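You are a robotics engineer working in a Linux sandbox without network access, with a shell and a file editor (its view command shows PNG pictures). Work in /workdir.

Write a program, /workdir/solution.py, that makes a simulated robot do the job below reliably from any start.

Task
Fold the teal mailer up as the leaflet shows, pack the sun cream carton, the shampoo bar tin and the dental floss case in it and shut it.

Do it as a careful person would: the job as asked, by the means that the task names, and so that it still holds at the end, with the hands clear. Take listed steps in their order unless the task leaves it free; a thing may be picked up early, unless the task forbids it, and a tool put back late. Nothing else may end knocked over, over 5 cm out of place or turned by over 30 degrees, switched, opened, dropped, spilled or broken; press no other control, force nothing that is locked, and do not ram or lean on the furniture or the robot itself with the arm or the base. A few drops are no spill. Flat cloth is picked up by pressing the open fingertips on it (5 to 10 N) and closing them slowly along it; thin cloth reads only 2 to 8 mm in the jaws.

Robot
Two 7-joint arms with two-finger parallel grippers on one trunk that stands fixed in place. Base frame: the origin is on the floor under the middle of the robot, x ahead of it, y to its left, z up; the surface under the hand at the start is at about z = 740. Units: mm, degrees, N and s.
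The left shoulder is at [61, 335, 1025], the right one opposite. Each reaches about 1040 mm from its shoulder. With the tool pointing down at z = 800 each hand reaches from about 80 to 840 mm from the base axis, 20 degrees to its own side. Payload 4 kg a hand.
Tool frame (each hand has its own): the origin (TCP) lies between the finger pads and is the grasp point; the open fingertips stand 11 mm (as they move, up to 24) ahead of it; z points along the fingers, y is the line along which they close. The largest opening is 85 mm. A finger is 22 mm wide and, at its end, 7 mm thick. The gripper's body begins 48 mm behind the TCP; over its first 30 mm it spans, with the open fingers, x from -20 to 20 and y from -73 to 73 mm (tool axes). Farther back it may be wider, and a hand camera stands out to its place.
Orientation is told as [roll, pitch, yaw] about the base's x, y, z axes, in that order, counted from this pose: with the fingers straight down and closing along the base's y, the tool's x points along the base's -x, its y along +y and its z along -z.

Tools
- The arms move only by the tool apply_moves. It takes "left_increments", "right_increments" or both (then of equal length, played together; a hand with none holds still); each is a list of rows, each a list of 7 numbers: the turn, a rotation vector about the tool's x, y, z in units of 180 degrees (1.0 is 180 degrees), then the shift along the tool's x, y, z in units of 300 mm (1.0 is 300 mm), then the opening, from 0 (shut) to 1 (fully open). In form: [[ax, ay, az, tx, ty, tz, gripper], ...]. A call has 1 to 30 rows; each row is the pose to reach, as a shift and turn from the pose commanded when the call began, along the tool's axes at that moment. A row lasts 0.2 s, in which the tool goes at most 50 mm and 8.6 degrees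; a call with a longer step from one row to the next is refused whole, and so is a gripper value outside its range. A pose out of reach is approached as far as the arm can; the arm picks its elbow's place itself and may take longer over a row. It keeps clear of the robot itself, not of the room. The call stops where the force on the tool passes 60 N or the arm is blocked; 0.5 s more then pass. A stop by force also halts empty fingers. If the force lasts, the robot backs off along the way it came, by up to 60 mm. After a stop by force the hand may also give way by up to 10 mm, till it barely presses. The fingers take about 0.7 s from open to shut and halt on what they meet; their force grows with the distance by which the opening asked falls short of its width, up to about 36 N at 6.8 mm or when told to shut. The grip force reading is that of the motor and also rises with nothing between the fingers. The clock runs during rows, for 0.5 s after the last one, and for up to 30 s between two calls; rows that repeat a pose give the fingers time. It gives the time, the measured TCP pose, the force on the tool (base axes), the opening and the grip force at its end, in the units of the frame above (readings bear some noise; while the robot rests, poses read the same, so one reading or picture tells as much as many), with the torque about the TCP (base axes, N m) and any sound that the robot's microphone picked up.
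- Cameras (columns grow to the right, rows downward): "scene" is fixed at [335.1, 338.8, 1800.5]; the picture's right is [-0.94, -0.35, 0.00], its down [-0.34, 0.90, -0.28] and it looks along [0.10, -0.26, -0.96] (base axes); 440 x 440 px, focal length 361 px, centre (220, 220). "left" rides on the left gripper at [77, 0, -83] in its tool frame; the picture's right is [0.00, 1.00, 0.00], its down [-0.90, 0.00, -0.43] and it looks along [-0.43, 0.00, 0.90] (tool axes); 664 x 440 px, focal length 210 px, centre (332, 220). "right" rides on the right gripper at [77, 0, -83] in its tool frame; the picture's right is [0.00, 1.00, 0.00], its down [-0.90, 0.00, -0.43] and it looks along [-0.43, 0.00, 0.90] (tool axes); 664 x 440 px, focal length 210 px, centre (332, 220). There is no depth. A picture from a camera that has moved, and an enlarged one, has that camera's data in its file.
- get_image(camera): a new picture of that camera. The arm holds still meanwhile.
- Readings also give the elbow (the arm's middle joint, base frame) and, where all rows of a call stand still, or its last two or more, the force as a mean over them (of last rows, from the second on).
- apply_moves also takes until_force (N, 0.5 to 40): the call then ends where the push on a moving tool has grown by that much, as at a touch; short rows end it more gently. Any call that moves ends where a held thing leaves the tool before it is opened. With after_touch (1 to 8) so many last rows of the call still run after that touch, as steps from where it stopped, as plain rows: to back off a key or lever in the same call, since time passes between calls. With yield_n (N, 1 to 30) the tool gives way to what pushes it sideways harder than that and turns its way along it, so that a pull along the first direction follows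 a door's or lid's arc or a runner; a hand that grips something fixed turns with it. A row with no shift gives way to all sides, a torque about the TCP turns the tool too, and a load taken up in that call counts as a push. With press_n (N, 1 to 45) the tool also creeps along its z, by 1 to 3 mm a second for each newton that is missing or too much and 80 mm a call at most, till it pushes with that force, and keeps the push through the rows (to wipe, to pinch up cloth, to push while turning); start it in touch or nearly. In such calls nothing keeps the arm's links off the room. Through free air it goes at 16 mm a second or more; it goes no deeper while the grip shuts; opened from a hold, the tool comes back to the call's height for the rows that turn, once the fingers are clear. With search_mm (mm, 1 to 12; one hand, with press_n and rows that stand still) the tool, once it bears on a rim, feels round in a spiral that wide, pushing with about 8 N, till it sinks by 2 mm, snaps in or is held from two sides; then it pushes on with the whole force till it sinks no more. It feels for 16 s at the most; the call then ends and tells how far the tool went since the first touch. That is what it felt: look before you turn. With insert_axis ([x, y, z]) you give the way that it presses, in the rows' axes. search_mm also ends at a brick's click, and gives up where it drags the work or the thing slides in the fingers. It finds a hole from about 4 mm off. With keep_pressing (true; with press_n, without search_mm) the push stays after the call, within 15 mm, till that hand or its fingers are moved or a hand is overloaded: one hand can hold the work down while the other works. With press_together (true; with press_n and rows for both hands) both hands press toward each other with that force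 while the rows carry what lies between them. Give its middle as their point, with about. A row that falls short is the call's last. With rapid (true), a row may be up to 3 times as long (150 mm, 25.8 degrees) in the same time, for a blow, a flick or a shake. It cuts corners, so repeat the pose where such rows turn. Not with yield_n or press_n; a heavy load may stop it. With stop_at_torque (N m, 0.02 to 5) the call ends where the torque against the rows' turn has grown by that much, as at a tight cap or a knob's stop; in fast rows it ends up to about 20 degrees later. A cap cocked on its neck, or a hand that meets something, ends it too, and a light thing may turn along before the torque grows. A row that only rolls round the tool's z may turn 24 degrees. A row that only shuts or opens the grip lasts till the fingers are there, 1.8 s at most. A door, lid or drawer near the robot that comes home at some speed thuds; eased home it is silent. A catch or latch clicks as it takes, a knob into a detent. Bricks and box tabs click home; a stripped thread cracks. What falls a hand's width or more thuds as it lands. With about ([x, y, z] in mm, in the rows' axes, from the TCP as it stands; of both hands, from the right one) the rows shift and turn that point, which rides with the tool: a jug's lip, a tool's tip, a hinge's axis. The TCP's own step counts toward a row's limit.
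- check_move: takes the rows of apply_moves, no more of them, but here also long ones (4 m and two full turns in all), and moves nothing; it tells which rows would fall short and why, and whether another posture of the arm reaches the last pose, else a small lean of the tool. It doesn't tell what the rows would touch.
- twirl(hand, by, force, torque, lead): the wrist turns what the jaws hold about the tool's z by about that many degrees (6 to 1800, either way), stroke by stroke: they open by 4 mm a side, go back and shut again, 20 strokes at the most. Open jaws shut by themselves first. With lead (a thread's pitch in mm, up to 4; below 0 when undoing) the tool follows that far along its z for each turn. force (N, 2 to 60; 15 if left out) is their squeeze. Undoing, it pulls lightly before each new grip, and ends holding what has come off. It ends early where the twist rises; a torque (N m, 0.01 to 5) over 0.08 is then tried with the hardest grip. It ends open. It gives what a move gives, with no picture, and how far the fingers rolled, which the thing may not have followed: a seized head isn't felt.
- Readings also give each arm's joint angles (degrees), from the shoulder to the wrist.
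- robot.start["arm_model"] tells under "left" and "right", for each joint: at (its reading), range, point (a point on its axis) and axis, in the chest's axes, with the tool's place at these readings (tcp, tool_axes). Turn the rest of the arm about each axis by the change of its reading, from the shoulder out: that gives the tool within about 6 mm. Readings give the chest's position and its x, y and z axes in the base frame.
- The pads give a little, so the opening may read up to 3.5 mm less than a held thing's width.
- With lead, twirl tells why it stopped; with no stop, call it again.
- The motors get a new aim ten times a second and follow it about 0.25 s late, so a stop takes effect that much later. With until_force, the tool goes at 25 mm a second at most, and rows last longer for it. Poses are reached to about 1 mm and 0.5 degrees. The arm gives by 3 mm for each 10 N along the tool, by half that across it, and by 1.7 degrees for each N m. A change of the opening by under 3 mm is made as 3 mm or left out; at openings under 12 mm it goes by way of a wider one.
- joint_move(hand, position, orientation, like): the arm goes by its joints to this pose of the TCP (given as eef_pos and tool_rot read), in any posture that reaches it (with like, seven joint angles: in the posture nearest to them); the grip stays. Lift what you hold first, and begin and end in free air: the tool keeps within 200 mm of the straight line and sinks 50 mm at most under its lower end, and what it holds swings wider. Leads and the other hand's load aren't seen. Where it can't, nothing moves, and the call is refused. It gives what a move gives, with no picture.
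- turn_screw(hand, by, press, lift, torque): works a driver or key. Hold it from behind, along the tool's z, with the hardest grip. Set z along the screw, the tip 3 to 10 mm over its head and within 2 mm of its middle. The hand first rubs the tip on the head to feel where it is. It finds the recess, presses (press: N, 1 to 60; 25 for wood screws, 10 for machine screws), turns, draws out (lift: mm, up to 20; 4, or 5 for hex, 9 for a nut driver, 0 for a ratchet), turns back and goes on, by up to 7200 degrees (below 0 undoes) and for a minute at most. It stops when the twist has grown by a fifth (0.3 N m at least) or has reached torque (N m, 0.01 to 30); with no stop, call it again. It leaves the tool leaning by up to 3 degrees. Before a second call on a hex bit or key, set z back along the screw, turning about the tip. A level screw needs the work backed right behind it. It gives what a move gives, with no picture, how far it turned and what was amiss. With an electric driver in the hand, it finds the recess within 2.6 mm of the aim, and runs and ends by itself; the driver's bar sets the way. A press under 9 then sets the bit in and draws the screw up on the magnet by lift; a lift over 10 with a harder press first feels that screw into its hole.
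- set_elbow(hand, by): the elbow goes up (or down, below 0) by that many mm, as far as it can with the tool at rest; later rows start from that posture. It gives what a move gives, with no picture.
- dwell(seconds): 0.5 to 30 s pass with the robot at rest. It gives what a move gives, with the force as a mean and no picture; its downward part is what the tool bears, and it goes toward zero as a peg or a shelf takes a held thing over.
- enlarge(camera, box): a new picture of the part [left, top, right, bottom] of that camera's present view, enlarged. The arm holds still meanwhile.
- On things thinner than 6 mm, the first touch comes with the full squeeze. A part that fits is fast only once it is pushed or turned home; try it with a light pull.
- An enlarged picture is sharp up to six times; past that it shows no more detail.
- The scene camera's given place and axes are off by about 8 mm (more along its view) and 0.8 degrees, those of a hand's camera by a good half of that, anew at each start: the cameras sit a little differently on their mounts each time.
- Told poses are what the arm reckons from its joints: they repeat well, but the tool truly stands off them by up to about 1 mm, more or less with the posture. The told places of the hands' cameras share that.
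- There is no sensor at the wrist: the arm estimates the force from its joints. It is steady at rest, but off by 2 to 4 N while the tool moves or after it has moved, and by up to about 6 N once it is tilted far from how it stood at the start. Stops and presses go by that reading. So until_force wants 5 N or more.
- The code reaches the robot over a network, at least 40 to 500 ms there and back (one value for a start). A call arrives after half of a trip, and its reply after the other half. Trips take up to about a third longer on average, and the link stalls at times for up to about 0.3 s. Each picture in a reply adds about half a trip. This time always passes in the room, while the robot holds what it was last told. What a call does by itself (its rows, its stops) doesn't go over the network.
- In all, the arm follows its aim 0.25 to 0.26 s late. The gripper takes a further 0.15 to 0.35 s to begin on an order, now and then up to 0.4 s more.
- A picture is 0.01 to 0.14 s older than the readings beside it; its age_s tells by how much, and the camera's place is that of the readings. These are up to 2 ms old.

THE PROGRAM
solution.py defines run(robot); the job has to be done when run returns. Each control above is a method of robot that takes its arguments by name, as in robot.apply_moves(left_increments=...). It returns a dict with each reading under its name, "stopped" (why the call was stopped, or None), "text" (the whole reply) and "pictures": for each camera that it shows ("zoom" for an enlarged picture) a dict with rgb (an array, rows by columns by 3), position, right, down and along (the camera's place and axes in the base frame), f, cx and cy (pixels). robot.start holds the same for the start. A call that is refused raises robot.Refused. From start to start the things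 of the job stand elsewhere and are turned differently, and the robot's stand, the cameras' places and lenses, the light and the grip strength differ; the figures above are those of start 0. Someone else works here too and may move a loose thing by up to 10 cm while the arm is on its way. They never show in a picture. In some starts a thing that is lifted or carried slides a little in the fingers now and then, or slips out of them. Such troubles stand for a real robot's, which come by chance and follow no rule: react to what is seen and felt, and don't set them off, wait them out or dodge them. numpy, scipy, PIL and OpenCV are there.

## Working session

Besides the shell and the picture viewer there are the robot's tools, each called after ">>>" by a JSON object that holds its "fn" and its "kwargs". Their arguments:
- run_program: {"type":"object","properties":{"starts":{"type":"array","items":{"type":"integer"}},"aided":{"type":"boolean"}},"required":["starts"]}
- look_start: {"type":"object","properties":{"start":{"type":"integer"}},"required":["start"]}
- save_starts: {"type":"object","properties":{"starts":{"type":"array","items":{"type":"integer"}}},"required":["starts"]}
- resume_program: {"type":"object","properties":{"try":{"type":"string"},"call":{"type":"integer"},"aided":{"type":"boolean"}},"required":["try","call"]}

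Start 0 reads:
t: 0.0
left_eef_pos: [443.2, 121.8, 1050.3]
left_tool_rot: [0.0, 0.0, 0.0]
left_wrist_force: [0.0, 0.0, 0.0]
left_torque: [0.0, 0.0, 0.0]
left_width: 85.3
left_finger_force: 0.1
left_joint angles: [7.2, 20.7, -30.7, 83.4, 10.6, 78.8, 141.8]
left_elbow: [205.0, 318.0, 1419.8]
right_eef_pos: [480.1, -254.8, 1008.2]
right_tool_rot: [-0.1, -0.1, 0.0]
right_wrist_force: [0.0, 0.0, 0.0]
right_torque: [0.0, 0.0, 0.0]
right_width: 85.3
right_finger_force: 0.0
right_joint angles: [-25.7, 27.0, -53.9, 90.4, 22.5, 74.0, 148.5]
right_elbow: [225.0, -417.9, 1402.0]
chest position: [-0.0, 0.0, 1024.9]
chest axes: [[1.0, 0.0, 0.0], [0.0, 1.0, 0.0], [0.0, 0.0, 1.0]]
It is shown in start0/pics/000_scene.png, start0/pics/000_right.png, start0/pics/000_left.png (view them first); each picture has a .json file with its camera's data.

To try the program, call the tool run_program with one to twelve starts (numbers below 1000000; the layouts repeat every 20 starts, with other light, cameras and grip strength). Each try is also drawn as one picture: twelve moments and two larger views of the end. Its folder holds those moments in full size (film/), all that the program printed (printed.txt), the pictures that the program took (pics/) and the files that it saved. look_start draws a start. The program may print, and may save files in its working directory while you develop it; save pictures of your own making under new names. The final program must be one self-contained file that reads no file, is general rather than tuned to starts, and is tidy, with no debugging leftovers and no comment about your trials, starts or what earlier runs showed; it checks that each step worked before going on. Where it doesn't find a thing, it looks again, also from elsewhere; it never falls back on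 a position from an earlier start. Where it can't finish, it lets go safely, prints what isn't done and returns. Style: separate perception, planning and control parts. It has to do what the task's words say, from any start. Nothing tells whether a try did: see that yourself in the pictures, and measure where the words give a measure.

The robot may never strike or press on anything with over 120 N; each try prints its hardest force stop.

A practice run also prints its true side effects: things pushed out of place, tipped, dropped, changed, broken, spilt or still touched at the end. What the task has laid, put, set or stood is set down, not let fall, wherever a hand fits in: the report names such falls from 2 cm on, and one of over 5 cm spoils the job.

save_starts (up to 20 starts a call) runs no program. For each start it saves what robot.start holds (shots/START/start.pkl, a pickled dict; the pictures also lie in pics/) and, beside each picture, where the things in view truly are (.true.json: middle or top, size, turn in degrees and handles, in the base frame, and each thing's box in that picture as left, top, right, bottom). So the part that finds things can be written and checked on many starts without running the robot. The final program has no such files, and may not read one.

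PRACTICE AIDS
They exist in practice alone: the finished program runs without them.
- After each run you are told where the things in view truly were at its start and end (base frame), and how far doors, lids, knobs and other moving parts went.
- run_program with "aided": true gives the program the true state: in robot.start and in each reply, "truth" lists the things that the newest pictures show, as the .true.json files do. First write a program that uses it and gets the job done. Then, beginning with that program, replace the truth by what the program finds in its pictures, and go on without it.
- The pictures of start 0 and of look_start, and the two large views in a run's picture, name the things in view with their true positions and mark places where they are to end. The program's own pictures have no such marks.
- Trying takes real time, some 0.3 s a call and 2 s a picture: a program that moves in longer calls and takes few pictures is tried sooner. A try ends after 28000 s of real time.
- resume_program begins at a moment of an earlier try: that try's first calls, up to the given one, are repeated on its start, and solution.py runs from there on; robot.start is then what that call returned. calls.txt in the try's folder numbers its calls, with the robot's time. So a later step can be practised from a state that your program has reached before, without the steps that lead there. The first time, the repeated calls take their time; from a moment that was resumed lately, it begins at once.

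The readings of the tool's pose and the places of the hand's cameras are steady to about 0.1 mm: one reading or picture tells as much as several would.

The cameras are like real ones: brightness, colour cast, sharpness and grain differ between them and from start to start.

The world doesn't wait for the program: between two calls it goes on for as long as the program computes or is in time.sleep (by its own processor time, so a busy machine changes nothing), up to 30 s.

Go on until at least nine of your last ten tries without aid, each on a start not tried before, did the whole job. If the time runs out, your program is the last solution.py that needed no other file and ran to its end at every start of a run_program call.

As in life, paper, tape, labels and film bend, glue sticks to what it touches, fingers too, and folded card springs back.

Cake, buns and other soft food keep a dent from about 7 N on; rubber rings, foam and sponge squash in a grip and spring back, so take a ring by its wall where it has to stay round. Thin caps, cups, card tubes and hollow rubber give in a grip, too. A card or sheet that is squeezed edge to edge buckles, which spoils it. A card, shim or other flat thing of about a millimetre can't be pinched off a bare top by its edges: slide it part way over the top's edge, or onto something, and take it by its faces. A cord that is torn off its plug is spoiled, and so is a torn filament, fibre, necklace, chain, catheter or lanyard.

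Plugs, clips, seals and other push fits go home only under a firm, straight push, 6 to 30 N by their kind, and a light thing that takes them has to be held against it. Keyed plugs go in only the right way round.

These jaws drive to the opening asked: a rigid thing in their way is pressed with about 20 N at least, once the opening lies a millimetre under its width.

```bash
cd /workdir; ls -laR . | head -50; cat start0/pics/*.json; nproc; free -g; python3 -c "import cv2, scipy, numpy, sys; print(cv2.__version__, scipy.__version__, numpy.__version__, sys.version)"
```

```text
.:
total 16
drwxr-xr-x  4 agent agent 4096 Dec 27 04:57 .
drwxr-xr-x 22 root  root  4096 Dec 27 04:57 ..
drwxr-xr-x  2 agent agent 4096 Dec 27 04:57 pics
drwxr-xr-x  3 agent agent 4096 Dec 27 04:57 start0

./pics:
total 8
drwxr-xr-x 2 agent agent 4096 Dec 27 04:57 .
drwxr-xr-x 4 agent agent 4096 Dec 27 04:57 ..

./start0:
total 12
drwxr-xr-x 3 agent agent 4096 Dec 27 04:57 .
drwxr-xr-x 4 agent agent 4096 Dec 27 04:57 ..
drwxr-xr-x 2 agent agent 4096 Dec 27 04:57 pics

./start0/pics:
total 1172
drwxr-xr-x 2 agent agent   4096 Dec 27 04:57 .
drwxr-xr-x 3 agent agent   4096 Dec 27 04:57 ..
-rw-r--r-- 1 agent agent    187 Jan  1  1970 000_left.json
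-rw-r--r-- 1 agent agent 451588 Jan  1  1970 000_left.png
-rw-r--r-- 1 agent agent    194 Jan  1  1970 000_right.json
-rw-r--r-- 1 agent agent 418257 Jan  1  1970 000_right.png
-rw-r--r-- 1 agent agent    197 Jan  1  1970 000_scene.json
-rw-r--r-- 1 agent agent 299960 Jan  1  1970 000_scene.png
{"position": [366.4, 122.1, 1134.3], "right": [0.0003, 1.0, 0.0001], "down": [0.9028, -0.0003, 0.43], "along": [0.43, -0.0, -0.9028], "f": 209.6, "cx": 332.0, "cy": 220.0, "age_s": 0.028}{"position": [403.6, -254.0, 1090.3], "right": [0.001, 1.0, -0.0007], "down": [0.9024, -0.0006, 0.4308], "along": [0.4308, -0.001, -0.9024], "f": 209.6, "cx": 332.0, "cy": 220.0, "age_s": 0.031}{"position": [335.1, 338.8, 1800.5], "right": [-0.9366, -0.3504, 0.0], "down": [-0.3368, 0.9003, -0.2758], "along": [0.0966, -0.2583, -0.9612], "f": 361.2, "cx": 220.0, "cy": 220.0, "age_s": 0.103}2
               total        used        free      shared  buff/cache   available
Mem:               3           0           3           0           0           3
Swap:              0           0           0
4.12.0 1.16.1 2.3.5 3.13.15 (main, Aug  5 2026, 12:25:43) [GCC 15.3.0]
```

View /workdir/start0/pics/000_scene.png

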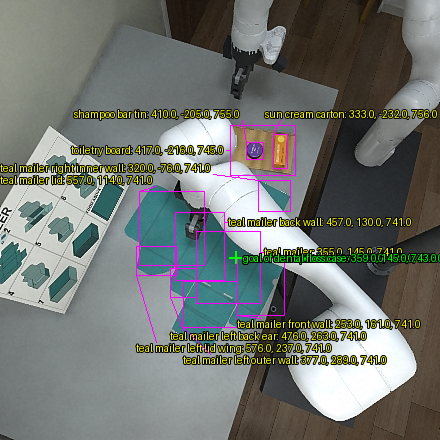

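View /workdir/start0/pics/000_right.png

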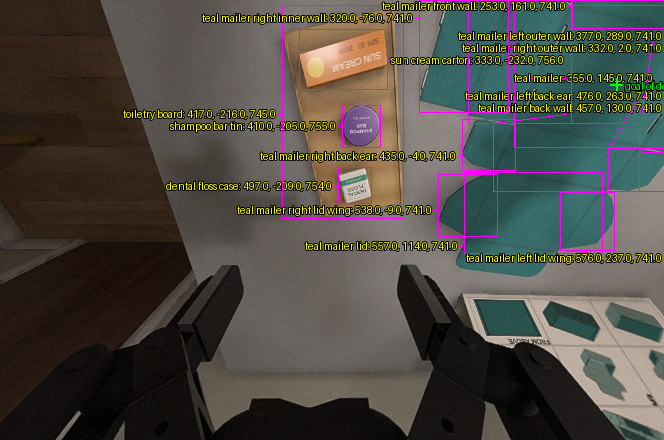

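View /workdir/start0/pics/000_left.png

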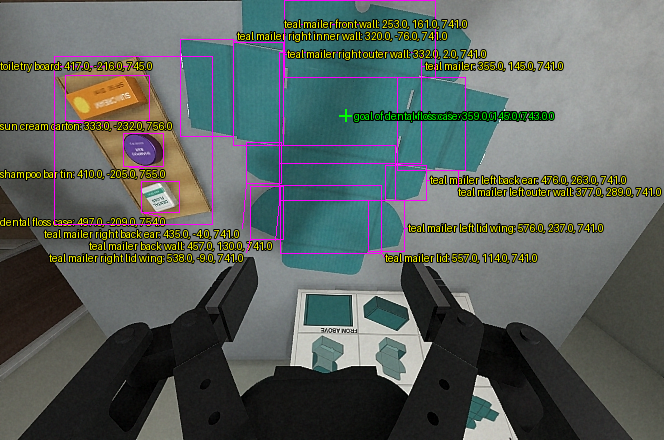

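>>> {"fn": "save_starts", "kwargs": {"starts": [0,1,2,3,4,5,6,7,8,9,10,11,12,13,14,15,16,17,18,19]}}

```text
shots/0: start.pkl, pics/000_scene.true.json, pics/000_right.true.json, pics/000_left.true.json
shots/1: start.pkl, pics/000_scene.true.json, pics/000_right.true.json, pics/000_left.true.json
shots/2: start.pkl, pics/000_scene.true.json, pics/000_right.true.json, pics/000_left.true.json
shots/3: start.pkl, pics/000_scene.true.json, pics/000_right.true.json, pics/000_left.true.json
shots/4: start.pkl, pics/000_scene.true.json, pics/000_right.true.json, pics/000_left.true.json
shots/5: start.pkl, pics/000_scene.true.json, pics/000_right.true.json, pics/000_left.true.json
shots/6: start.pkl, pics/000_scene.true.json, pics/000_right.true.json, pics/000_left.true.json
shots/7: start.pkl, pics/000_scene.true.json, pics/000_right.true.json, pics/000_left.true.json
shots/8: start.pkl, pics/000_scene.true.json, pics/000_right.true.json, pics/000_left.true.json
shots/9: start.pkl, pics/000_scene.true.json, pics/000_right.true.json, pics/000_left.true.json
shots/10: start.pkl, pics/000_scene.true.json, pics/000_right.true.json, pics/000_left.true.json
shots/11: start.pkl, pics/000_scene.true.json, pics/000_right.true.json, pics/000_left.true.json
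shots/12: start.pkl, pics/000_scene.true.json, pics/000_right.true.json, pics/000_left.true.json
shots/13: start.pkl, pics/000_scene.true.json, pics/000_right.true.json, pics/000_left.true.json
shots/14: start.pkl, pics/000_scene.true.json, pics/000_right.true.json, pics/000_left.true.json
shots/15: start.pkl, pics/000_scene.true.json, pics/000_right.true.json, pics/000_left.true.json
shots/16: start.pkl, pics/000_scene.true.json, pics/000_right.true.json, pics/000_left.true.json
shots/17: start.pkl, pics/000_scene.true.json, pics/000_right.true.json, pics/000_left.true.json
shots/18: start.pkl, pics/000_scene.true.json, pics/000_right.true.json, pics/000_left.true.json
shots/19: start.pkl, pics/000_scene.true.json, pics/000_right.true.json, pics/000_left.true.json
```

```bash
cd /workdir; ls shots/0 shots/0/pics; cat shots/0/pics/000_left.true.json; echo; cat shots/0/pics/000_scene.true.json; echo; python3 -c "
import pickle
d=pickle.load(open('shots/0/start.pkl','rb'))
for k,v in d.items():
    if k!='pictures': print(k, v)
print(d['pictures'].keys(), d['pictures']['left'].keys())
"
```

```text
shots/0:
pics
start.pkl

shots/0/pics:
000_left.json
000_left.png
000_left.true.json
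000_right.json
000_right.png
000_right.true.json
000_scene.json
000_scene.png
000_scene.true.json
{"time_s": 0.0, "things": [{"name": "teal mailer", "centre": [355.0, 145.0, 741.0], "size": [216.0, 133.0, 3.0], "yaw": -99.0, "tilt": 0, "foot_top_z": [740.0, 743.0], "box": [279, 52, 421, 163]}, {"name": "sun cream carton", "centre": [333.0, -232.0, 756.0], "size": [105.0, 36.0, 21.0], "yaw": -76.0, "tilt": 0, "foot_top_z": [746.0, 767.0], "box": [65, 75, 149, 120]}, {"name": "teal mailer inside", "top": [359.0, 145.0, 743.0], "size": [172.0, 106.0], "yaw": -99.0}, {"name": "shampoo bar tin", "centre": [410.0, -205.0, 755.0], "size": [53.0, 53.0, 19.0], "yaw": -87.0, "tilt": 0, "foot_top_z": [746.0, 765.0], "box": [123, 133, 163, 166]}, {"name": "dental floss case", "centre": [497.0, -209.0, 754.0], "size": [44.0, 50.0, 17.0], "yaw": -73.0, "tilt": 0, "foot_top_z": [746.0, 763.0], "box": [141, 181, 179, 212]}, {"name": "toiletry board", "centre": [417.0, -216.0, 745.0], "size": [140.0, 260.0, 10.0], "yaw": -79.0, "tilt": 0, "foot_top_z": [740.0, 750.0], "box": [54, 56, 212, 224]}, {"name": "teal mailer back wall", "centre": [457.0, 130.0, 741.0], "moves": "turns", "axis": [-0.15, -0.99, 0.0], "pivot": [420.0, 135.0, 741.0], "now": -0.0, "shut_open": [90.0, 0.0], "box": [279, 145, 395, 200]}, {"name": "teal mailer lid", "centre": [557.0, 114.0, 741.0], "moves": "turns", "axis": [-0.15, -0.99, 0.0], "pivot": [492.0, 124.0, 741.0], "now": 0.0, "shut_open": [90.0, 0.0], "box": [280, 185, 381, 253]}, {"name": "teal mailer right back ear", "centre": [435.0, -4.0, 741.0], "handles": [[427.0, -27.0, 741.0]], "moves": "turns", "axis": [-0.99, 0.15, 0.0], "pivot": [441.0, 26.0, 741.0], "now": 0.0, "shut_open": [90.0, 0.0], "box": [246, 142, 281, 183]}, {"name": "teal mailer left back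 ear", "centre": [476.0, 263.0, 741.0], "handles": [[475.0, 288.0, 741.0]], "moves": "turns", "axis": [0.99, -0.15, 0.0], "pivot": [473.0, 233.0, 741.0], "now": 0.0, "shut_open": [90.0, 0.0], "box": [385, 165, 426, 200]}, {"name": "teal mailer right lid wing", "centre": [538.0, -9.0, 741.0], "handles": [[547.0, -39.0, 741.0]], "moves": "turns", "axis": [-0.99, 0.15, 0.0], "pivot": [540.0, 19.0, 741.0], "now": 0.0, "shut_open": [90.0, 0.0], "box": [250, 186, 283, 239]}, {"name": "teal mailer right outer wall", "centre": [332.0, 2.0, 741.0], "moves": "turns", "axis": [-0.99, 0.15, 0.0], "pivot": [338.0, 38.0, 741.0], "now": 0.0, "shut_open": [90.0, 0.0], "box": [233, 42, 283, 145]}, {"name": "teal mailer left lid wing", "centre": [576.0, 237.0, 741.0], "handles": [[594.0, 263.0, 741.0]], "moves": "turns", "axis": [0.99, -0.15, 0.0], "pivot": [570.0, 210.0, 741.0], "now": 0.0, "shut_open": [90.0, 0.0], "box": [368, 200, 404, 251]}, {"name": "teal mailer left outer wall", "centre": [377.0, 289.0, 741.0], "moves": "turns", "axis": [0.99, -0.15, 0.0], "pivot": [371.0, 252.0, 741.0], "now": 0.0, "shut_open": [90.0, 0.0], "box": [397, 77, 465, 170]}, {"name": "teal mailer right inner wall", "centre": [320.0, -76.0, 741.0], "handles": [[316.0, -104.0, 741.0]], "moves": "turns", "axis": [-0.99, 0.15, 0.0], "pivot": [326.0, -41.0, 741.0], "now": 0.0, "shut_open": [90.0, 0.0], "box": [180, 39, 233, 136]}, {"name": "teal mailer front wall", "centre": [253.0, 161.0, 741.0], "moves": "turns", "axis": [0.15, 0.99, 0.0], "pivot": [289.0, 156.0, 741.0], "now": 0.0, "shut_open": [90.0, 0.0], "box": [284, 0, 435, 77]}]}
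{"time_s": 0.0, "things": [{"name": "teal mailer", "centre": [355.0, 145.0, 741.0], "size": [216.0, 133.0, 3.0], "yaw": -99.0, "tilt": 0, "foot_top_z": [740.0, 743.0], "box": [196, 231, 260, 303]}, {"name": "sun cream carton", "centre": [333.0, -232.0, 756.0], "size": [105.0, 36.0, 21.0], "yaw": -76.0, "tilt": 0, "foot_top_z": [746.0, 767.0], "box": [273, 134, 287, 168]}, {"name": "teal mailer inside", "top": [359.0, 145.0, 743.0], "size": [172.0, 106.0], "yaw": -99.0}, {"name": "shampoo bar tin", "centre": [410.0, -205.0, 755.0], "size": [53.0, 53.0, 19.0], "yaw": -87.0, "tilt": 0, "foot_top_z": [746.0, 765.0], "box": [246, 142, 263, 159]}, {"name": "dental floss case", "centre": [497.0, -209.0, 754.0], "size": [44.0, 50.0, 17.0], "yaw": -73.0, "tilt": 0, "foot_top_z": [746.0, 763.0]}, {"name": "toiletry board", "centre": [417.0, -216.0, 745.0], "size": [140.0, 260.0, 10.0], "yaw": -79.0, "tilt": 0, "foot_top_z": [740.0, 750.0], "box": [230, 125, 295, 175]}, {"name": "teal mailer back wall", "centre": [457.0, 130.0, 741.0], "moves": "turns", "axis": [-0.15, -0.99, 0.0], "pivot": [420.0, 135.0, 741.0], "now": -0.0, "shut_open": [90.0, 0.0], "box": [175, 212, 224, 280]}, {"name": "teal mailer lid", "centre": [557.0, 114.0, 741.0], "moves": "turns", "axis": [-0.15, -0.99, 0.0], "pivot": [492.0, 124.0, 741.0], "now": 0.0, "shut_open": [90.0, 0.0], "box": [139, 191, 204, 265]}, {"name": "teal mailer right back ear", "centre": [435.0, -4.0, 741.0], "handles": [[427.0, -27.0, 741.0]], "moves": "turns", "axis": [-0.99, 0.15, 0.0], "pivot": [441.0, 26.0, 741.0], "now": 0.0, "shut_open": [90.0, 0.0]}, {"name": "teal mailer left back ear", "centre": [476.0, 263.0, 741.0], "handles": [[475.0, 288.0, 741.0]], "moves": "turns", "axis": [0.99, -0.15, 0.0], "pivot": [473.0, 233.0, 741.0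], "now": 0.0, "shut_open": [90.0, 0.0], "box": [170, 268, 196, 297]}, {"name": "teal mailer right lid wing", "centre": [538.0, -9.0, 741.0], "handles": [[547.0, -39.0, 741.0]], "moves": "turns", "axis": [-0.99, 0.15, 0.0], "pivot": [540.0, 19.0, 741.0], "now": 0.0, "shut_open": [90.0, 0.0]}, {"name": "teal mailer right outer wall", "centre": [332.0, 2.0, 741.0], "moves": "turns", "axis": [-0.99, 0.15, 0.0], "pivot": [338.0, 38.0, 741.0], "now": 0.0, "shut_open": [90.0, 0.0]}, {"name": "teal mailer left lid wing", "centre": [576.0, 237.0, 741.0], "handles": [[594.0, 263.0, 741.0]], "moves": "turns", "axis": [0.99, -0.15, 0.0], "pivot": [570.0, 210.0, 741.0], "now": 0.0, "shut_open": [90.0, 0.0], "box": [136, 246, 176, 275]}, {"name": "teal mailer left outer wall", "centre": [377.0, 289.0, 741.0], "moves": "turns", "axis": [0.99, -0.15, 0.0], "pivot": [371.0, 252.0, 741.0], "now": 0.0, "shut_open": [90.0, 0.0], "box": [183, 281, 237, 327]}, {"name": "teal mailer right inner wall", "centre": [320.0, -76.0, 741.0], "handles": [[316.0, -104.0, 741.0]], "moves": "turns", "axis": [-0.99, 0.15, 0.0], "pivot": [326.0, -41.0, 741.0], "now": 0.0, "shut_open": [90.0, 0.0], "box": [258, 180, 290, 211]}, {"name": "teal mailer front wall", "centre": [253.0, 161.0, 741.0], "moves": "turns", "axis": [0.15, 0.99, 0.0], "pivot": [289.0, 156.0, 741.0], "now": 0.0, "shut_open": [90.0, 0.0], "box": [237, 258, 284, 315]}]}
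stopped None
text t: 0.0
left_eef_pos: [443.2, 121.8, 1050.3]
left_tool_rot: [0.0, 0.0, 0.0]
left_wrist_force: [0.0, 0.0, 0.0]
left_torque: [0.0, 0.0, 0.0]
left_width: 85.3
left_finger_force: 0.1
left_joint angles: [7.2, 20.7, -30.7, 83.4, 10.6, 78.8, 141.8]
left_elbow: [205.0, 318.0, 1419.8]
right_eef_pos: [480.1, -254.8, 1008.2]
right_tool_rot: [-0.1, -0.1, 0.0]
right_wrist_force: [0.0, 0.0, 0.0]
right_torque: [0.0, 0.0, 0.0]
right_width: 85.3
right_finger_force: 0.0
right_joint angles: [-25.7, 27.0, -53.9, 90.4, 22.5, 74.0, 148.5]
right_elbow: [225.0, -417.9, 1402.0]
chest position: [-0.0, 0.0, 1024.9]
chest axes: [[1.0, 0.0, 0.0], [0.0, 1.0, 0.0], [0.0, 0.0, 1.0]]
t 0.0
left_eef_pos [443.2, 121.8, 1050.3]
left_tool_rot [0.0, 0.0, 0.0]
left_wrist_force [0.0, 0.0, 0.0]
left_torque [0.0, 0.0, 0.0]
left_width 85.3
left_finger_force 0.1
left_joint angles [7.2, 20.7, -30.7, 83.4, 10.6, 78.8, 141.8]
left_elbow [205.0, 318.0, 1419.8]
right_eef_pos [480.1, -254.8, 1008.2]
right_tool_rot [-0.1, -0.1, 0.0]
right_wrist_force [0.0, 0.0, 0.0]
right_torque [0.0, 0.0, 0.0]
right_width 85.3
right_finger_force 0.0
right_joint angles [-25.7, 27.0, -53.9, 90.4, 22.5, 74.0, 148.5]
right_elbow [225.0, -417.9, 1402.0]
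chest position [-0.0, 0.0, 1024.9]
chest axes [[1.0, 0.0, 0.0], [0.0, 1.0, 0.0], [0.0, 0.0, 1.0]]
arm_model {'left': {'at': [7.16, 20.66, -30.66, 83.41, 10.56, 78.81, 141.76], 'range': [[-175.0, 175.0], [-126.0, 126.0], [-175.0, 175.0], [2.0, 145.0], [-175.0, 175.0], [-117.0, 117.0], [-175.0, 175.0]], 'point': [[60.0, 330.0, -128.4], [60.7, 335.3, 0.0], [135.1, 332.4, 196.9], [205.0, 318.1, 394.9], [361.9, 186.4, 355.6], [443.4, 122.0, 335.0], [443.3, 121.8, 167.5]], 'axis': [[0.0, 0.0, -1.0], [0.1247, 0.9922, 0.0], [0.35, -0.044, 0.9357], [0.5807, 0.794, -0.1799], [0.7703, -0.6074, -0.194], [0.6191, 0.7853, -0.0002], [-0.0001, -0.0001, -1.0]], 'slides': [False, False, False, False, False, False, False], 'tcp': [443.3, 121.8, 25.5], 'tool_axes': [[-1.0, 0.0003, 0.0001], [0.0003, 1.0, -0.0001], [-0.0001, -0.0001, -1.0]]}, 'right': {'at': [-25.67, 27.05, -53.87, 90.44, 22.54, 74.02, 148.46], 'range': [[-175.0, 175.0], [-126.0, 126.0], [-175.0, 175.0], [2.0, 145.0], [-175.0, 175.0], [-117.0, 117.0], [-175.0, 175.0]], 'point': [[60.0, -330.0, -128.4], [57.7, -334.8, 0.0], [141.1, -382.0, 187.4], [224.9, -418.1, 377.1], [393.2, -308.1, 322.1], [480.0, -254.7, 293.0], [480.1, -254.8, 125.5]], 'axis': [[0.0, 0.0, 1.0], [0.4331, 0.9013, 0.0], [-0.4098, 0.197, -0.8906], [-0.393, 0.843, 0.3673], [-0.82, -0.502, 0.275], [-0.5225, 0.8526, -0.0013], [-0.0009, 0.001, 1.0]], 'slides': [False, False, False, False, False, False, False], 'tcp': [480.2, -254.9, -16.5], 'tool_axes': [[-1.0, 0.0008, -0.0009], [0.0008, 1.0, -0.001], [0.0009, -0.001, -1.0]]}}
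dict_keys(['scene', 'right', 'left']) dict_keys(['position', 'right', 'down', 'along', 'f', 'cx', 'cy', 'age_s', 'rgb'])
```

```bash
cd /workdir; python3 -c "
import json,pickle,glob
for s in range(20):
    th={}
    for c in ['scene','left','right']:
        for t in json.load(open(f'shots/{s}/pics/000_{c}.true.json'))['things']:
            th[t['name']]=t
    d=pickle.load(open(f'shots/{s}/start.pkl','rb'))
    print('---',s, d['left_eef_pos'],d['right_eef_pos'], d['chest position'], d['chest axes'])
    for n,t in th.items():
        if 'moves' not in t: print('   ',n,t.get('centre',t.get('top')),t['size'],t['yaw'],t.get('foot_top_z'))
"
python3 -c "
from PIL import Image
W=Image.new('RGB',(440*5,440*4))
for s in range(20):
    W.paste(Image.open(f'/workdir/shots/{s}/pics/000_scene.png'),((s%5)*440,(s//5)*440))
W.save('/tmp/m.png')
"
```

```text
--- 0 [443.2, 121.8, 1050.3] [480.1, -254.8, 1008.2] [-0.0, 0.0, 1024.9] [[1.0, 0.0, 0.0], [0.0, 1.0, 0.0], [0.0, 0.0, 1.0]]
    teal mailer [355.0, 145.0, 741.0] [216.0, 133.0, 3.0] -99.0 [740.0, 743.0]
    sun cream carton [333.0, -232.0, 756.0] [105.0, 36.0, 21.0] -76.0 [746.0, 767.0]
    teal mailer inside [359.0, 145.0, 743.0] [172.0, 106.0] -99.0 None
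    shampoo bar tin [410.0, -205.0, 755.0] [53.0, 53.0, 19.0] -87.0 [746.0, 765.0]
    dental floss case [497.0, -209.0, 754.0] [44.0, 50.0, 17.0] -73.0 [746.0, 763.0]
    toiletry board [417.0, -216.0, 745.0] [140.0, 260.0, 10.0] -79.0 [740.0, 750.0]
--- 1 [452.2, 86.3, 1032.8] [464.1, -282.6, 1080.2] [0.1, -0.1, 1024.8] [[1.0, 0.0004, 0.0], [-0.0004, 1.0, 0.0], [0.0, 0.0, 1.0]]
    teal mailer [427.0, 112.0, 741.0] [216.0, 133.0, 3.0] -105.0 [740.0, 743.0]
    sun cream carton [396.0, -327.0, 756.0] [105.0, 36.0, 21.0] -70.0 [746.0, 767.0]
    teal mailer inside [431.0, 111.0, 743.0] [172.0, 106.0] -105.0 None
    shampoo bar tin [469.0, -292.0, 755.0] [53.0, 53.0, 19.0] -81.0 [746.0, 765.0]
    dental floss case [556.0, -286.0, 754.0] [44.0, 50.0, 17.0] -67.0 [746.0, 763.0]
    toiletry board [477.0, -302.0, 745.0] [140.0, 260.0, 10.0] -73.0 [740.0, 750.0]
--- 2 [438.2, 140.7, 1075.9] [487.0, -242.4, 1066.0] [-0.0, 0.1, 1024.8] [[1.0, 0.0004, 0.0], [-0.0004, 1.0, 0.0], [0.0, 0.0, 1.0]]
    teal mailer [430.0, 208.0, 741.0] [216.0, 133.0, 3.0] -113.0 [740.0, 743.0]
    sun cream carton [575.0, -291.0, 756.0] [105.0, 36.0, 21.0] 4.0 [746.0, 767.0]
    teal mailer inside [434.0, 207.0, 743.0] [172.0, 106.0] -113.0 None
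    shampoo bar tin [561.0, -211.0, 755.0] [53.0, 53.0, 19.0] -7.0 [746.0, 765.0]
    dental floss case [580.0, -125.0, 754.0] [44.0, 50.0, 17.0] 7.0 [746.0, 763.0]
    toiletry board [573.0, -206.0, 745.0] [140.0, 260.0, 10.0] 1.0 [740.0, 750.0]
--- 3 [494.2, 226.1, 1061.1] [492.6, -229.4, 1043.0] [-0.0, -0.1, 1024.8] [[1.0, 0.0004, 0.0], [-0.0004, 1.0, 0.0], [0.0, 0.0, 1.0]]
    teal mailer [399.0, 183.0, 741.0] [216.0, 133.0, 3.0] -119.0 [740.0, 743.0]
    sun cream carton [351.0, -182.0, 756.0] [105.0, 36.0, 21.0] -88.0 [746.0, 767.0]
    teal mailer inside [402.0, 181.0, 743.0] [172.0, 106.0] -119.0 None
    shampoo bar tin [431.0, -170.0, 755.0] [53.0, 53.0, 19.0] -99.0 [746.0, 765.0]
    dental floss case [516.0, -191.0, 754.0] [44.0, 50.0, 17.0] -85.0 [746.0, 763.0]
    toiletry board [436.0, -183.0, 745.0] [140.0, 260.0, 10.0] -91.0 [740.0, 750.0]
--- 4 [494.5, 225.5, 1006.1] [530.1, -121.0, 1021.9] [0.1, 0.0, 1024.9] [[1.0, 0.0004, 0.0], [-0.0004, 1.0, 0.0], [0.0, 0.0, 1.0]]
    teal mailer [474.0, 240.0, 741.0] [216.0, 133.0, 3.0] -61.0 [740.0, 743.0]
    sun cream carton [429.0, -153.0, 756.0] [105.0, 36.0, 21.0] -86.0 [746.0, 767.0]
    teal mailer inside [477.0, 242.0, 743.0] [172.0, 106.0] -61.0 None
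    shampoo bar tin [508.0, -140.0, 755.0] [53.0, 53.0, 19.0] -97.0 [746.0, 765.0]
    dental floss case [594.0, -159.0, 754.0] [44.0, 50.0, 17.0] -83.0 [746.0, 763.0]
    toiletry board [514.0, -152.0, 745.0] [140.0, 260.0, 10.0] -89.0 [740.0, 750.0]
--- 5 [496.5, 220.8, 972.7] [503.8, -202.8, 1010.4] [-0.1, -0.0, 1024.8] [[1.0, 0.0004, 0.0], [-0.0004, 1.0, 0.0], [0.0, 0.0, 1.0]]
    teal mailer [402.0, 168.0, 741.0] [216.0, 133.0, 3.0] -120.0 [740.0, 743.0]
    sun cream carton [422.0, -209.0, 756.0] [105.0, 36.0, 21.0] -83.0 [746.0, 767.0]
    teal mailer inside [405.0, 166.0, 743.0] [172.0, 106.0] -120.0 None
    shampoo bar tin [501.0, -191.0, 755.0] [53.0, 53.0, 19.0] -94.0 [746.0, 765.0]
    dental floss case [587.0, -205.0, 754.0] [44.0, 50.0, 17.0] -80.0 [746.0, 763.0]
    toiletry board [507.0, -202.0, 745.0] [140.0, 260.0, 10.0] -86.0 [740.0, 750.0]
--- 6 [489.8, 235.1, 1057.7] [509.2, -192.7, 977.2] [0.0, 0.1, 1025.0] [[1.0, 0.0004, 0.0], [-0.0004, 1.0, 0.0], [0.0, 0.0, 1.0]]
    teal mailer [366.0, 186.0, 741.0] [216.0, 133.0, 3.0] -75.0 [740.0, 743.0]
    sun cream carton [348.0, -212.0, 756.0] [105.0, 36.0, 21.0] -95.0 [746.0, 767.0]
    teal mailer inside [370.0, 187.0, 743.0] [172.0, 106.0] -75.0 None
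    shampoo bar tin [429.0, -212.0, 755.0] [53.0, 53.0, 19.0] -106.0 [746.0, 765.0]
    dental floss case [510.0, -243.0, 754.0] [44.0, 50.0, 17.0] -92.0 [746.0, 763.0]
    toiletry board [432.0, -224.0, 745.0] [140.0, 260.0, 10.0] -98.0 [740.0, 750.0]
--- 7 [513.8, 177.5, 979.3] [494.4, -225.5, 1039.5] [-0.0, 0.1, 1024.9] [[1.0, 0.0004, 0.0], [-0.0004, 1.0, 0.0], [0.0, 0.0, 1.0]]
    teal mailer [402.0, 225.0, 741.0] [216.0, 133.0, 3.0] -113.0 [740.0, 743.0]
    sun cream carton [345.0, -215.0, 756.0] [105.0, 36.0, 21.0] -77.0 [746.0, 767.0]
    teal mailer inside [405.0, 224.0, 743.0] [172.0, 106.0] -113.0 None
    shampoo bar tin [422.0, -189.0, 755.0] [53.0, 53.0, 19.0] -88.0 [746.0, 765.0]
    dental floss case [509.0, -195.0, 754.0] [44.0, 50.0, 17.0] -74.0 [746.0, 763.0]
    toiletry board [429.0, -200.0, 745.0] [140.0, 260.0, 10.0] -80.0 [740.0, 750.0]
--- 8 [483.9, 359.4, 993.1] [526.2, -134.6, 993.5] [0.1, -0.0, 1024.8] [[1.0, 0.0, 0.0], [0.0, 1.0, 0.0], [0.0, 0.0, 1.0]]
    teal mailer [448.0, 259.0, 741.0] [216.0, 133.0, 3.0] -91.0 [740.0, 743.0]
    sun cream carton [404.0, -118.0, 756.0] [105.0, 36.0, 21.0] -88.0 [746.0, 767.0]
    teal mailer inside [452.0, 259.0, 743.0] [172.0, 106.0] -91.0 None
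    shampoo bar tin [485.0, -107.0, 755.0] [53.0, 53.0, 19.0] -99.0 [746.0, 765.0]
    dental floss case [569.0, -129.0, 754.0] [44.0, 50.0, 17.0] -85.0 [746.0, 763.0]
    toiletry board [489.0, -119.0, 745.0] [140.0, 260.0, 10.0] -91.0 [740.0, 750.0]
--- 9 [498.6, 215.6, 1060.8] [504.8, -200.9, 1020.7] [-0.2, 0.1, 1024.9] [[1.0, 0.0004, 0.0], [-0.0004, 1.0, 0.0], [0.0, 0.0, 1.0]]
    teal mailer [448.0, 204.0, 741.0] [216.0, 133.0, 3.0] -73.0 [740.0, 743.0]
    sun cream carton [586.0, -154.0, 756.0] [105.0, 36.0, 21.0] 96.0 [746.0, 767.0]
    teal mailer inside [452.0, 205.0, 743.0] [172.0, 106.0] -73.0 None
    shampoo bar tin [507.0, -169.0, 755.0] [53.0, 53.0, 19.0] 85.0 [746.0, 765.0]
    dental floss case [421.0, -153.0, 754.0] [44.0, 50.0, 17.0] 99.0 [746.0, 763.0]
    toiletry board [501.0, -158.0, 745.0] [140.0, 260.0, 10.0] 93.0 [740.0, 750.0]
--- 10 [517.1, 167.4, 1034.1] [517.6, -273.4, 1001.7] [0.3, 0.0, 1024.7] [[1.0, 0.0, 0.0], [0.0, 1.0, 0.0], [0.0, 0.0, 1.0]]
    teal mailer [441.0, 236.0, 741.0] [216.0, 133.0, 3.0] -111.0 [740.0, 743.0]
    sun cream carton [588.0, -230.0, 756.0] [105.0, 36.0, 21.0] 89.0 [746.0, 767.0]
    teal mailer inside [445.0, 235.0, 743.0] [172.0, 106.0] -111.0 None
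    shampoo bar tin [507.0, -236.0, 755.0] [53.0, 53.0, 19.0] 78.0 [746.0, 765.0]
    dental floss case [424.0, -210.0, 754.0] [44.0, 50.0, 17.0] 92.0 [746.0, 763.0]
    toiletry board [503.0, -224.0, 745.0] [140.0, 260.0, 10.0] 86.0 [740.0, 750.0]
--- 11 [512.1, 182.6, 1031.4] [499.9, -214.1, 1052.6] [0.0, 0.2, 1024.8] [[1.0, 0.0004, 0.0], [-0.0004, 1.0, 0.0], [0.0, 0.0, 1.0]]
    teal mailer [431.0, 229.0, 741.0] [216.0, 133.0, 3.0] -75.0 [740.0, 743.0]
    sun cream carton [429.0, -205.0, 756.0] [105.0, 36.0, 21.0] -80.0 [746.0, 767.0]
    teal mailer inside [435.0, 230.0, 743.0] [172.0, 106.0] -75.0 None
    shampoo bar tin [507.0, -184.0, 755.0] [53.0, 53.0, 19.0] -91.0 [746.0, 765.0]
    dental floss case [594.0, -194.0, 754.0] [44.0, 50.0, 17.0] -77.0 [746.0, 763.0]
    toiletry board [514.0, -195.0, 745.0] [140.0, 260.0, 10.0] -83.0 [740.0, 750.0]
--- 12 [522.2, 252.4, 1010.2] [488.5, -237.7, 985.5] [-0.2, 0.1, 1024.9] [[1.0, 0.0004, 0.0], [-0.0004, 1.0, 0.0], [0.0, 0.0, 1.0]]
    teal mailer [455.0, 180.0, 741.0] [216.0, 133.0, 3.0] -68.0 [740.0, 743.0]
    sun cream carton [427.0, -193.0, 756.0] [105.0, 36.0, 21.0] -80.0 [746.0, 767.0]
    teal mailer inside [459.0, 181.0, 743.0] [172.0, 106.0] -68.0 None
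    shampoo bar tin [505.0, -171.0, 755.0] [53.0, 53.0, 19.0] -91.0 [746.0, 765.0]
    dental floss case [592.0, -181.0, 754.0] [44.0, 50.0, 17.0] -77.0 [746.0, 763.0]
    toiletry board [511.0, -183.0, 745.0] [140.0, 260.0, 10.0] -83.0 [740.0, 750.0]
--- 13 [427.5, 170.1, 1062.0] [510.3, -188.0, 1037.7] [0.1, -0.1, 1024.9] [[1.0, 0.0004, 0.0], [-0.0004, 1.0, 0.0], [0.0, 0.0, 1.0]]
    teal mailer [422.0, 194.0, 741.0] [216.0, 133.0, 3.0] -64.0 [740.0, 743.0]
    sun cream carton [321.0, -169.0, 756.0] [105.0, 36.0, 21.0] -87.0 [746.0, 767.0]
    teal mailer inside [426.0, 196.0, 743.0] [172.0, 106.0] -64.0 None
    shampoo bar tin [401.0, -157.0, 755.0] [53.0, 53.0, 19.0] -98.0 [746.0, 765.0]
    dental floss case [486.0, -177.0, 754.0] [44.0, 50.0, 17.0] -84.0 [746.0, 763.0]
    toiletry board [406.0, -169.0, 745.0] [140.0, 260.0, 10.0] -90.0 [740.0, 750.0]
--- 14 [504.4, 204.2, 988.7] [506.2, -197.5, 977.9] [0.1, -0.1, 1024.8] [[1.0, 0.0, 0.0], [0.0, 1.0, 0.0], [0.0, 0.0, 1.0]]
    teal mailer [403.0, 198.0, 741.0] [216.0, 133.0, 3.0] -63.0 [740.0, 743.0]
    sun cream carton [389.0, -203.0, 756.0] [105.0, 36.0, 21.0] -76.0 [746.0, 767.0]
    teal mailer inside [407.0, 200.0, 743.0] [172.0, 106.0] -63.0 None
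    shampoo bar tin [465.0, -176.0, 755.0] [53.0, 53.0, 19.0] -87.0 [746.0, 765.0]
    dental floss case [552.0, -179.0, 754.0] [44.0, 50.0, 17.0] -73.0 [746.0, 763.0]
    toiletry board [472.0, -187.0, 745.0] [140.0, 260.0, 10.0] -79.0 [740.0, 750.0]
--- 15 [524.5, 140.8, 986.4] [562.7, -430.6, 1001.3] [0.3, 0.0, 1024.9] [[1.0, 0.0004, 0.0], [-0.0004, 1.0, 0.0], [0.0, 0.0, 1.0]]
    teal mailer [387.0, 108.0, 741.0] [216.0, 133.0, 3.0] -98.0 [740.0, 743.0]
    sun cream carton [500.0, -258.0, 756.0] [105.0, 36.0, 21.0] -104.0 [746.0, 767.0]
    teal mailer inside [391.0, 107.0, 743.0] [172.0, 106.0] -98.0 None
    shampoo bar tin [580.0, -269.0, 755.0] [53.0, 53.0, 19.0] -115.0 [746.0, 765.0]
    dental floss case [656.0, -313.0, 754.0] [44.0, 50.0, 17.0] -101.0 [746.0, 763.0]
    toiletry board [582.0, -282.0, 745.0] [140.0, 260.0, 10.0] -107.0 [740.0, 750.0]
--- 16 [470.6, 272.5, 1011.7] [452.3, -87.9, 1081.3] [0.2, -0.2, 1024.8] [[1.0, 0.0, 0.0], [0.0, 1.0, 0.0], [0.0, 0.0, 1.0]]
    teal mailer [391.0, 260.0, 741.0] [216.0, 133.0, 3.0] -99.0 [740.0, 743.0]
    sun cream carton [580.0, -227.0, 756.0] [105.0, 36.0, 21.0] 2.0 [746.0, 767.0]
    teal mailer inside [395.0, 259.0, 743.0] [172.0, 106.0] -99.0 None
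    shampoo bar tin [570.0, -147.0, 755.0] [53.0, 53.0, 19.0] -9.0 [746.0, 765.0]
    dental floss case [592.0, -62.0, 754.0] [44.0, 50.0, 17.0] 5.0 [746.0, 763.0]
--- 17 [441.8, 128.9, 1048.5] [492.3, -231.1, 1043.4] [-0.0, 0.0, 1024.9] [[1.0, 0.0004, 0.0], [-0.0004, 1.0, 0.0], [0.0, 0.0, 1.0]]
    teal mailer [421.0, 118.0, 741.0] [216.0, 133.0, 3.0] -103.0 [740.0, 743.0]
    sun cream carton [472.0, -238.0, 756.0] [105.0, 36.0, 21.0] -85.0 [746.0, 767.0]
    teal mailer inside [425.0, 117.0, 743.0] [172.0, 106.0] -103.0 None
    shampoo bar tin [552.0, -223.0, 755.0] [53.0, 53.0, 19.0] -96.0 [746.0, 765.0]
    dental floss case [637.0, -239.0, 754.0] [44.0, 50.0, 17.0] -82.0 [746.0, 763.0]
    toiletry board [557.0, -235.0, 745.0] [140.0, 260.0, 10.0] -88.0 [740.0, 750.0]
--- 18 [483.5, 248.3, 1006.9] [441.5, -128.0, 1067.7] [-0.0, 0.0, 1024.8] [[1.0, 0.0, 0.0], [0.0, 1.0, 0.0], [0.0, 0.0, 1.0]]
    teal mailer [443.0, 238.0, 741.0] [216.0, 133.0, 3.0] -85.0 [740.0, 743.0]
    sun cream carton [475.0, -141.0, 756.0] [105.0, 36.0, 21.0] -86.0 [746.0, 767.0]
    teal mailer inside [447.0, 238.0, 743.0] [172.0, 106.0] -85.0 None
    shampoo bar tin [555.0, -128.0, 755.0] [53.0, 53.0, 19.0] -97.0 [746.0, 765.0]
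    dental floss case [640.0, -147.0, 754.0] [44.0, 50.0, 17.0] -83.0 [746.0, 763.0]
--- 19 [374.4, 44.9, 1051.7] [531.4, -333.2, 1004.1] [-0.1, -0.2, 1024.8] [[1.0, 0.0004, 0.0], [-0.0004, 1.0, 0.0], [0.0, 0.0, 1.0]]
    teal mailer [391.0, 73.0, 741.0] [216.0, 133.0, 3.0] -109.0 [740.0, 743.0]
    sun cream carton [428.0, -271.0, 756.0] [105.0, 36.0, 21.0] -96.0 [746.0, 767.0]
    teal mailer inside [395.0, 71.0, 743.0] [172.0, 106.0] -109.0 None
    shampoo bar tin [508.0, -272.0, 755.0] [53.0, 53.0, 19.0] -107.0 [746.0, 765.0]
    dental floss case [589.0, -305.0, 754.0] [44.0, 50.0, 17.0] -93.0 [746.0, 763.0]
    toiletry board [511.0, -284.0, 745.0] [140.0, 260.0, 10.0] -99.0 [740.0, 750.0]
```

View /tmp/m.png

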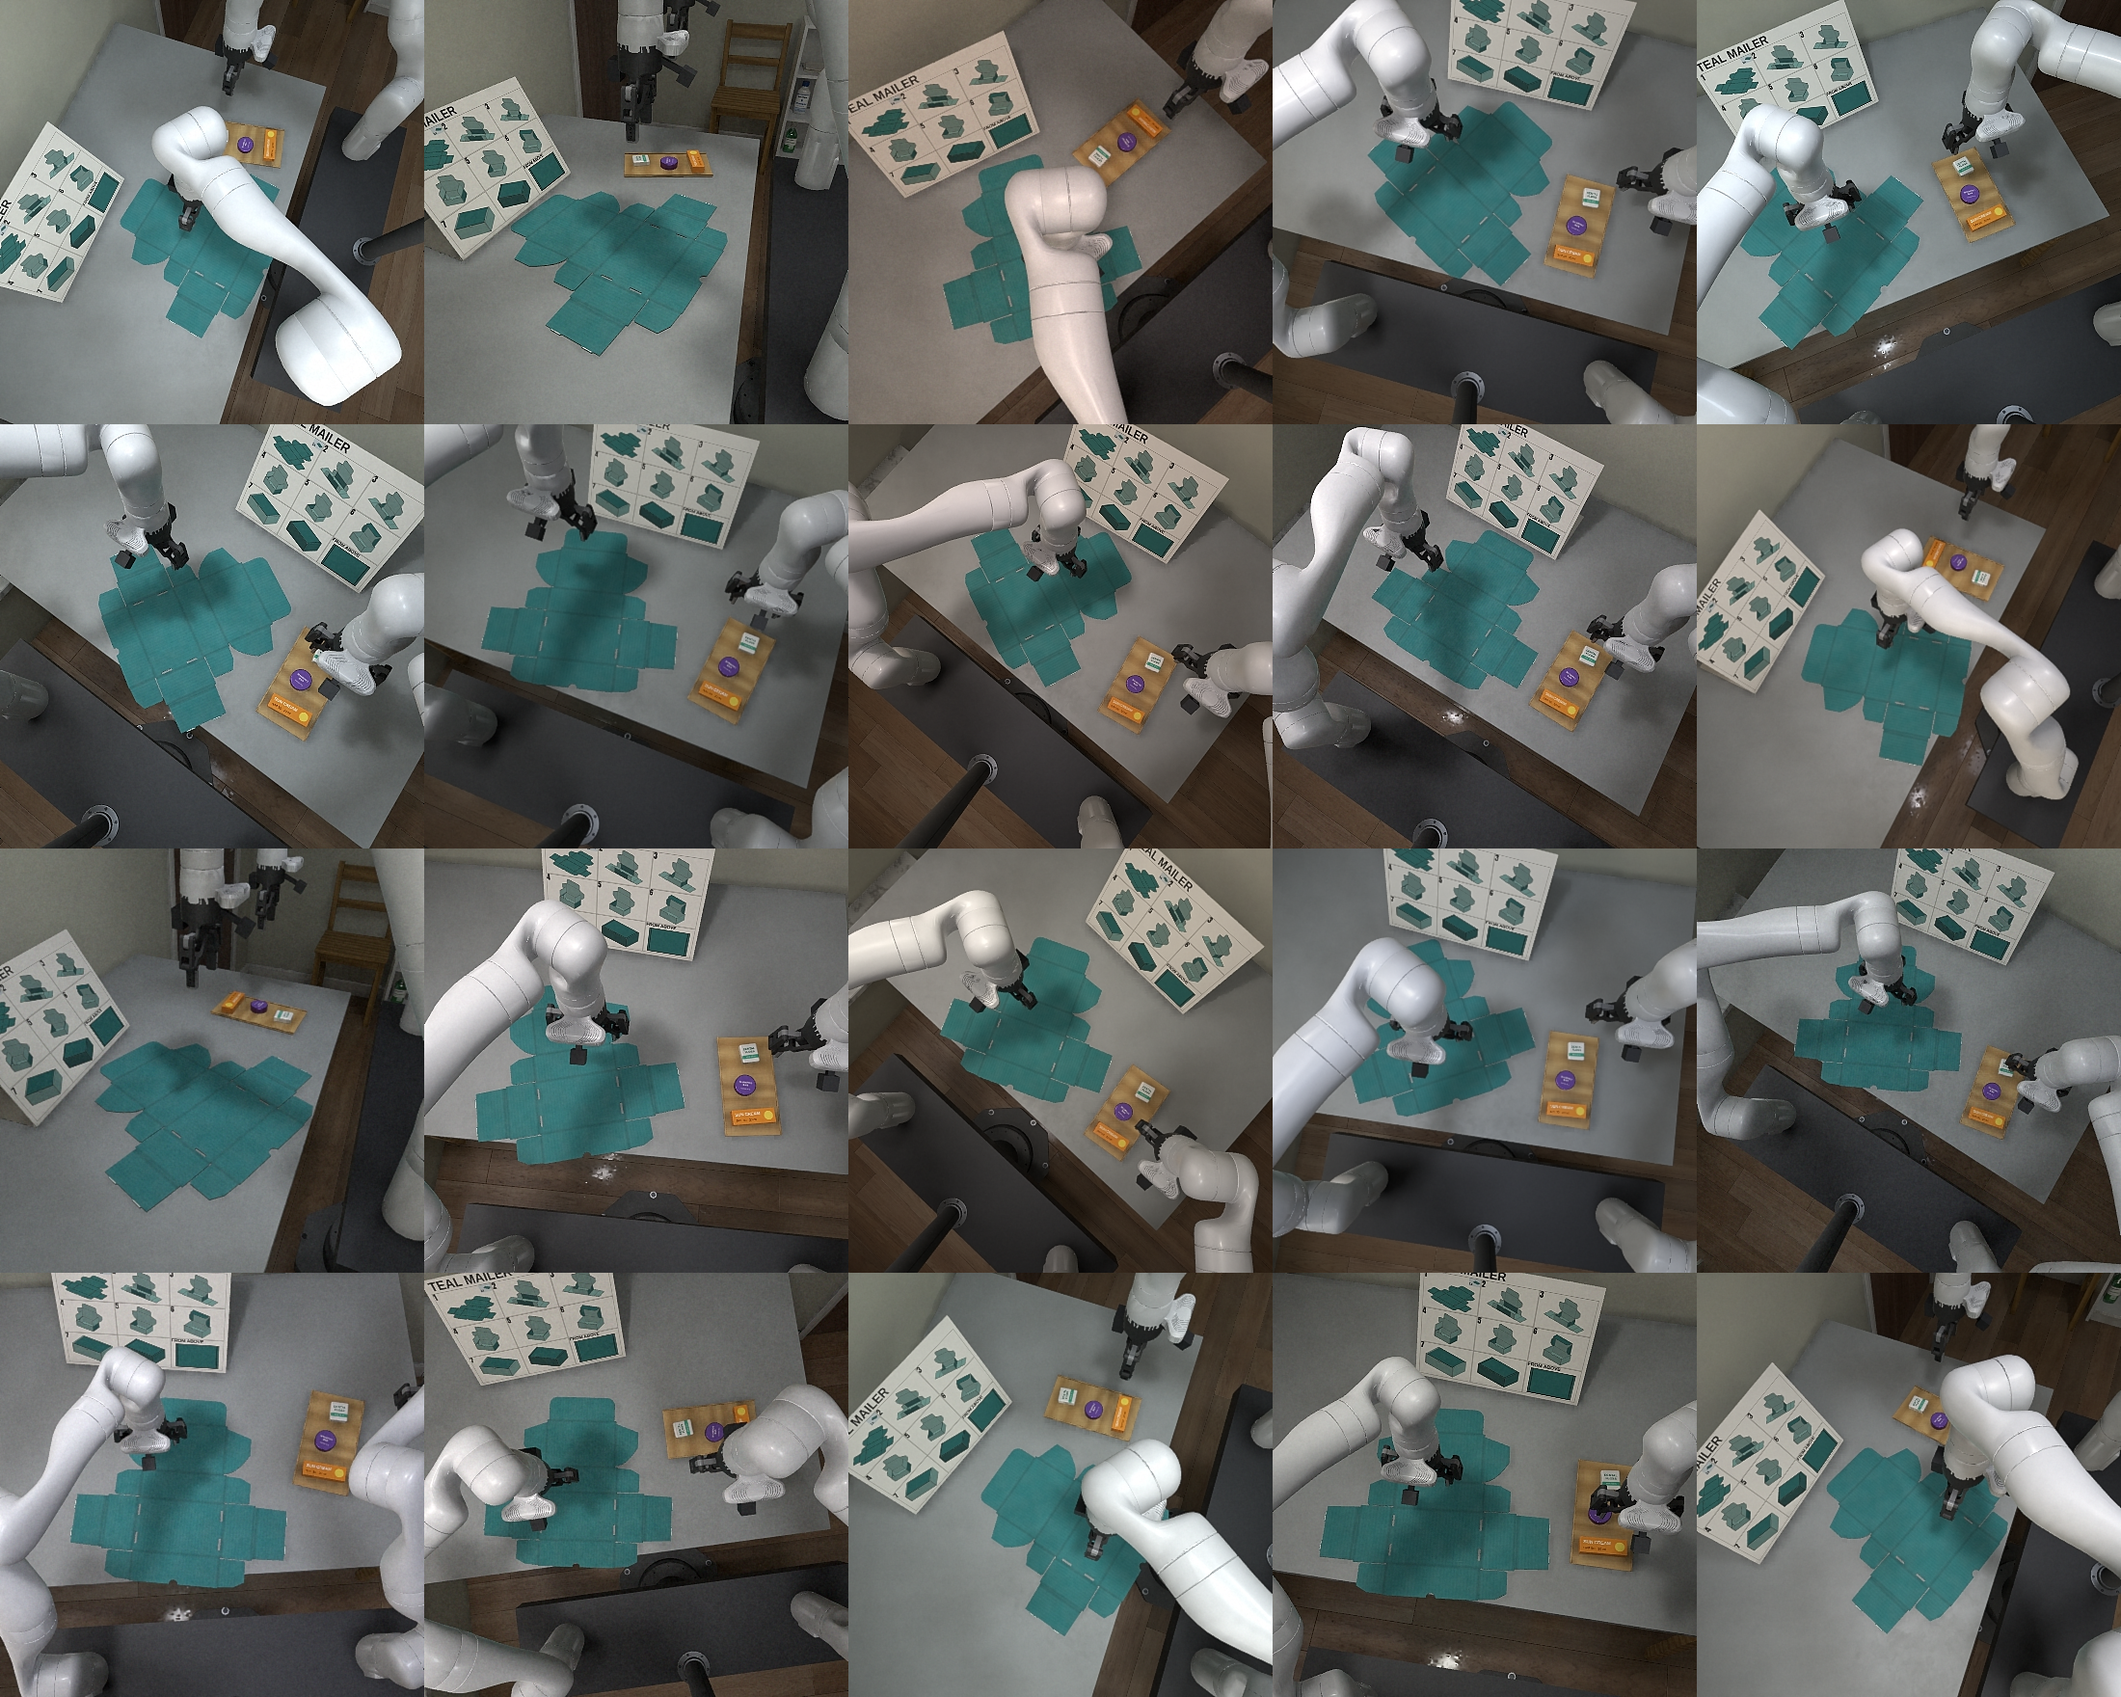

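```bash
cd /workdir; cat > solution.py <<'EOF'
import numpy as np
from PIL import Image
def run(robot):
    print(robot.start.get('truth'))
    def sv(r,n,c='zoom'):
        Image.fromarray(r['pictures'][c]['rgb']).save(n+'.png')
    r=robot.joint_move(hand='left',position=[480,230,1050],orientation=[0,-55,0])
    print(r['text'])
    r=robot.get_image(camera='left'); sv(r,'l0','left')
    r=robot.get_image(camera='scene'); sv(r,'s0','scene')
EOF
```

```text
(no output)
```

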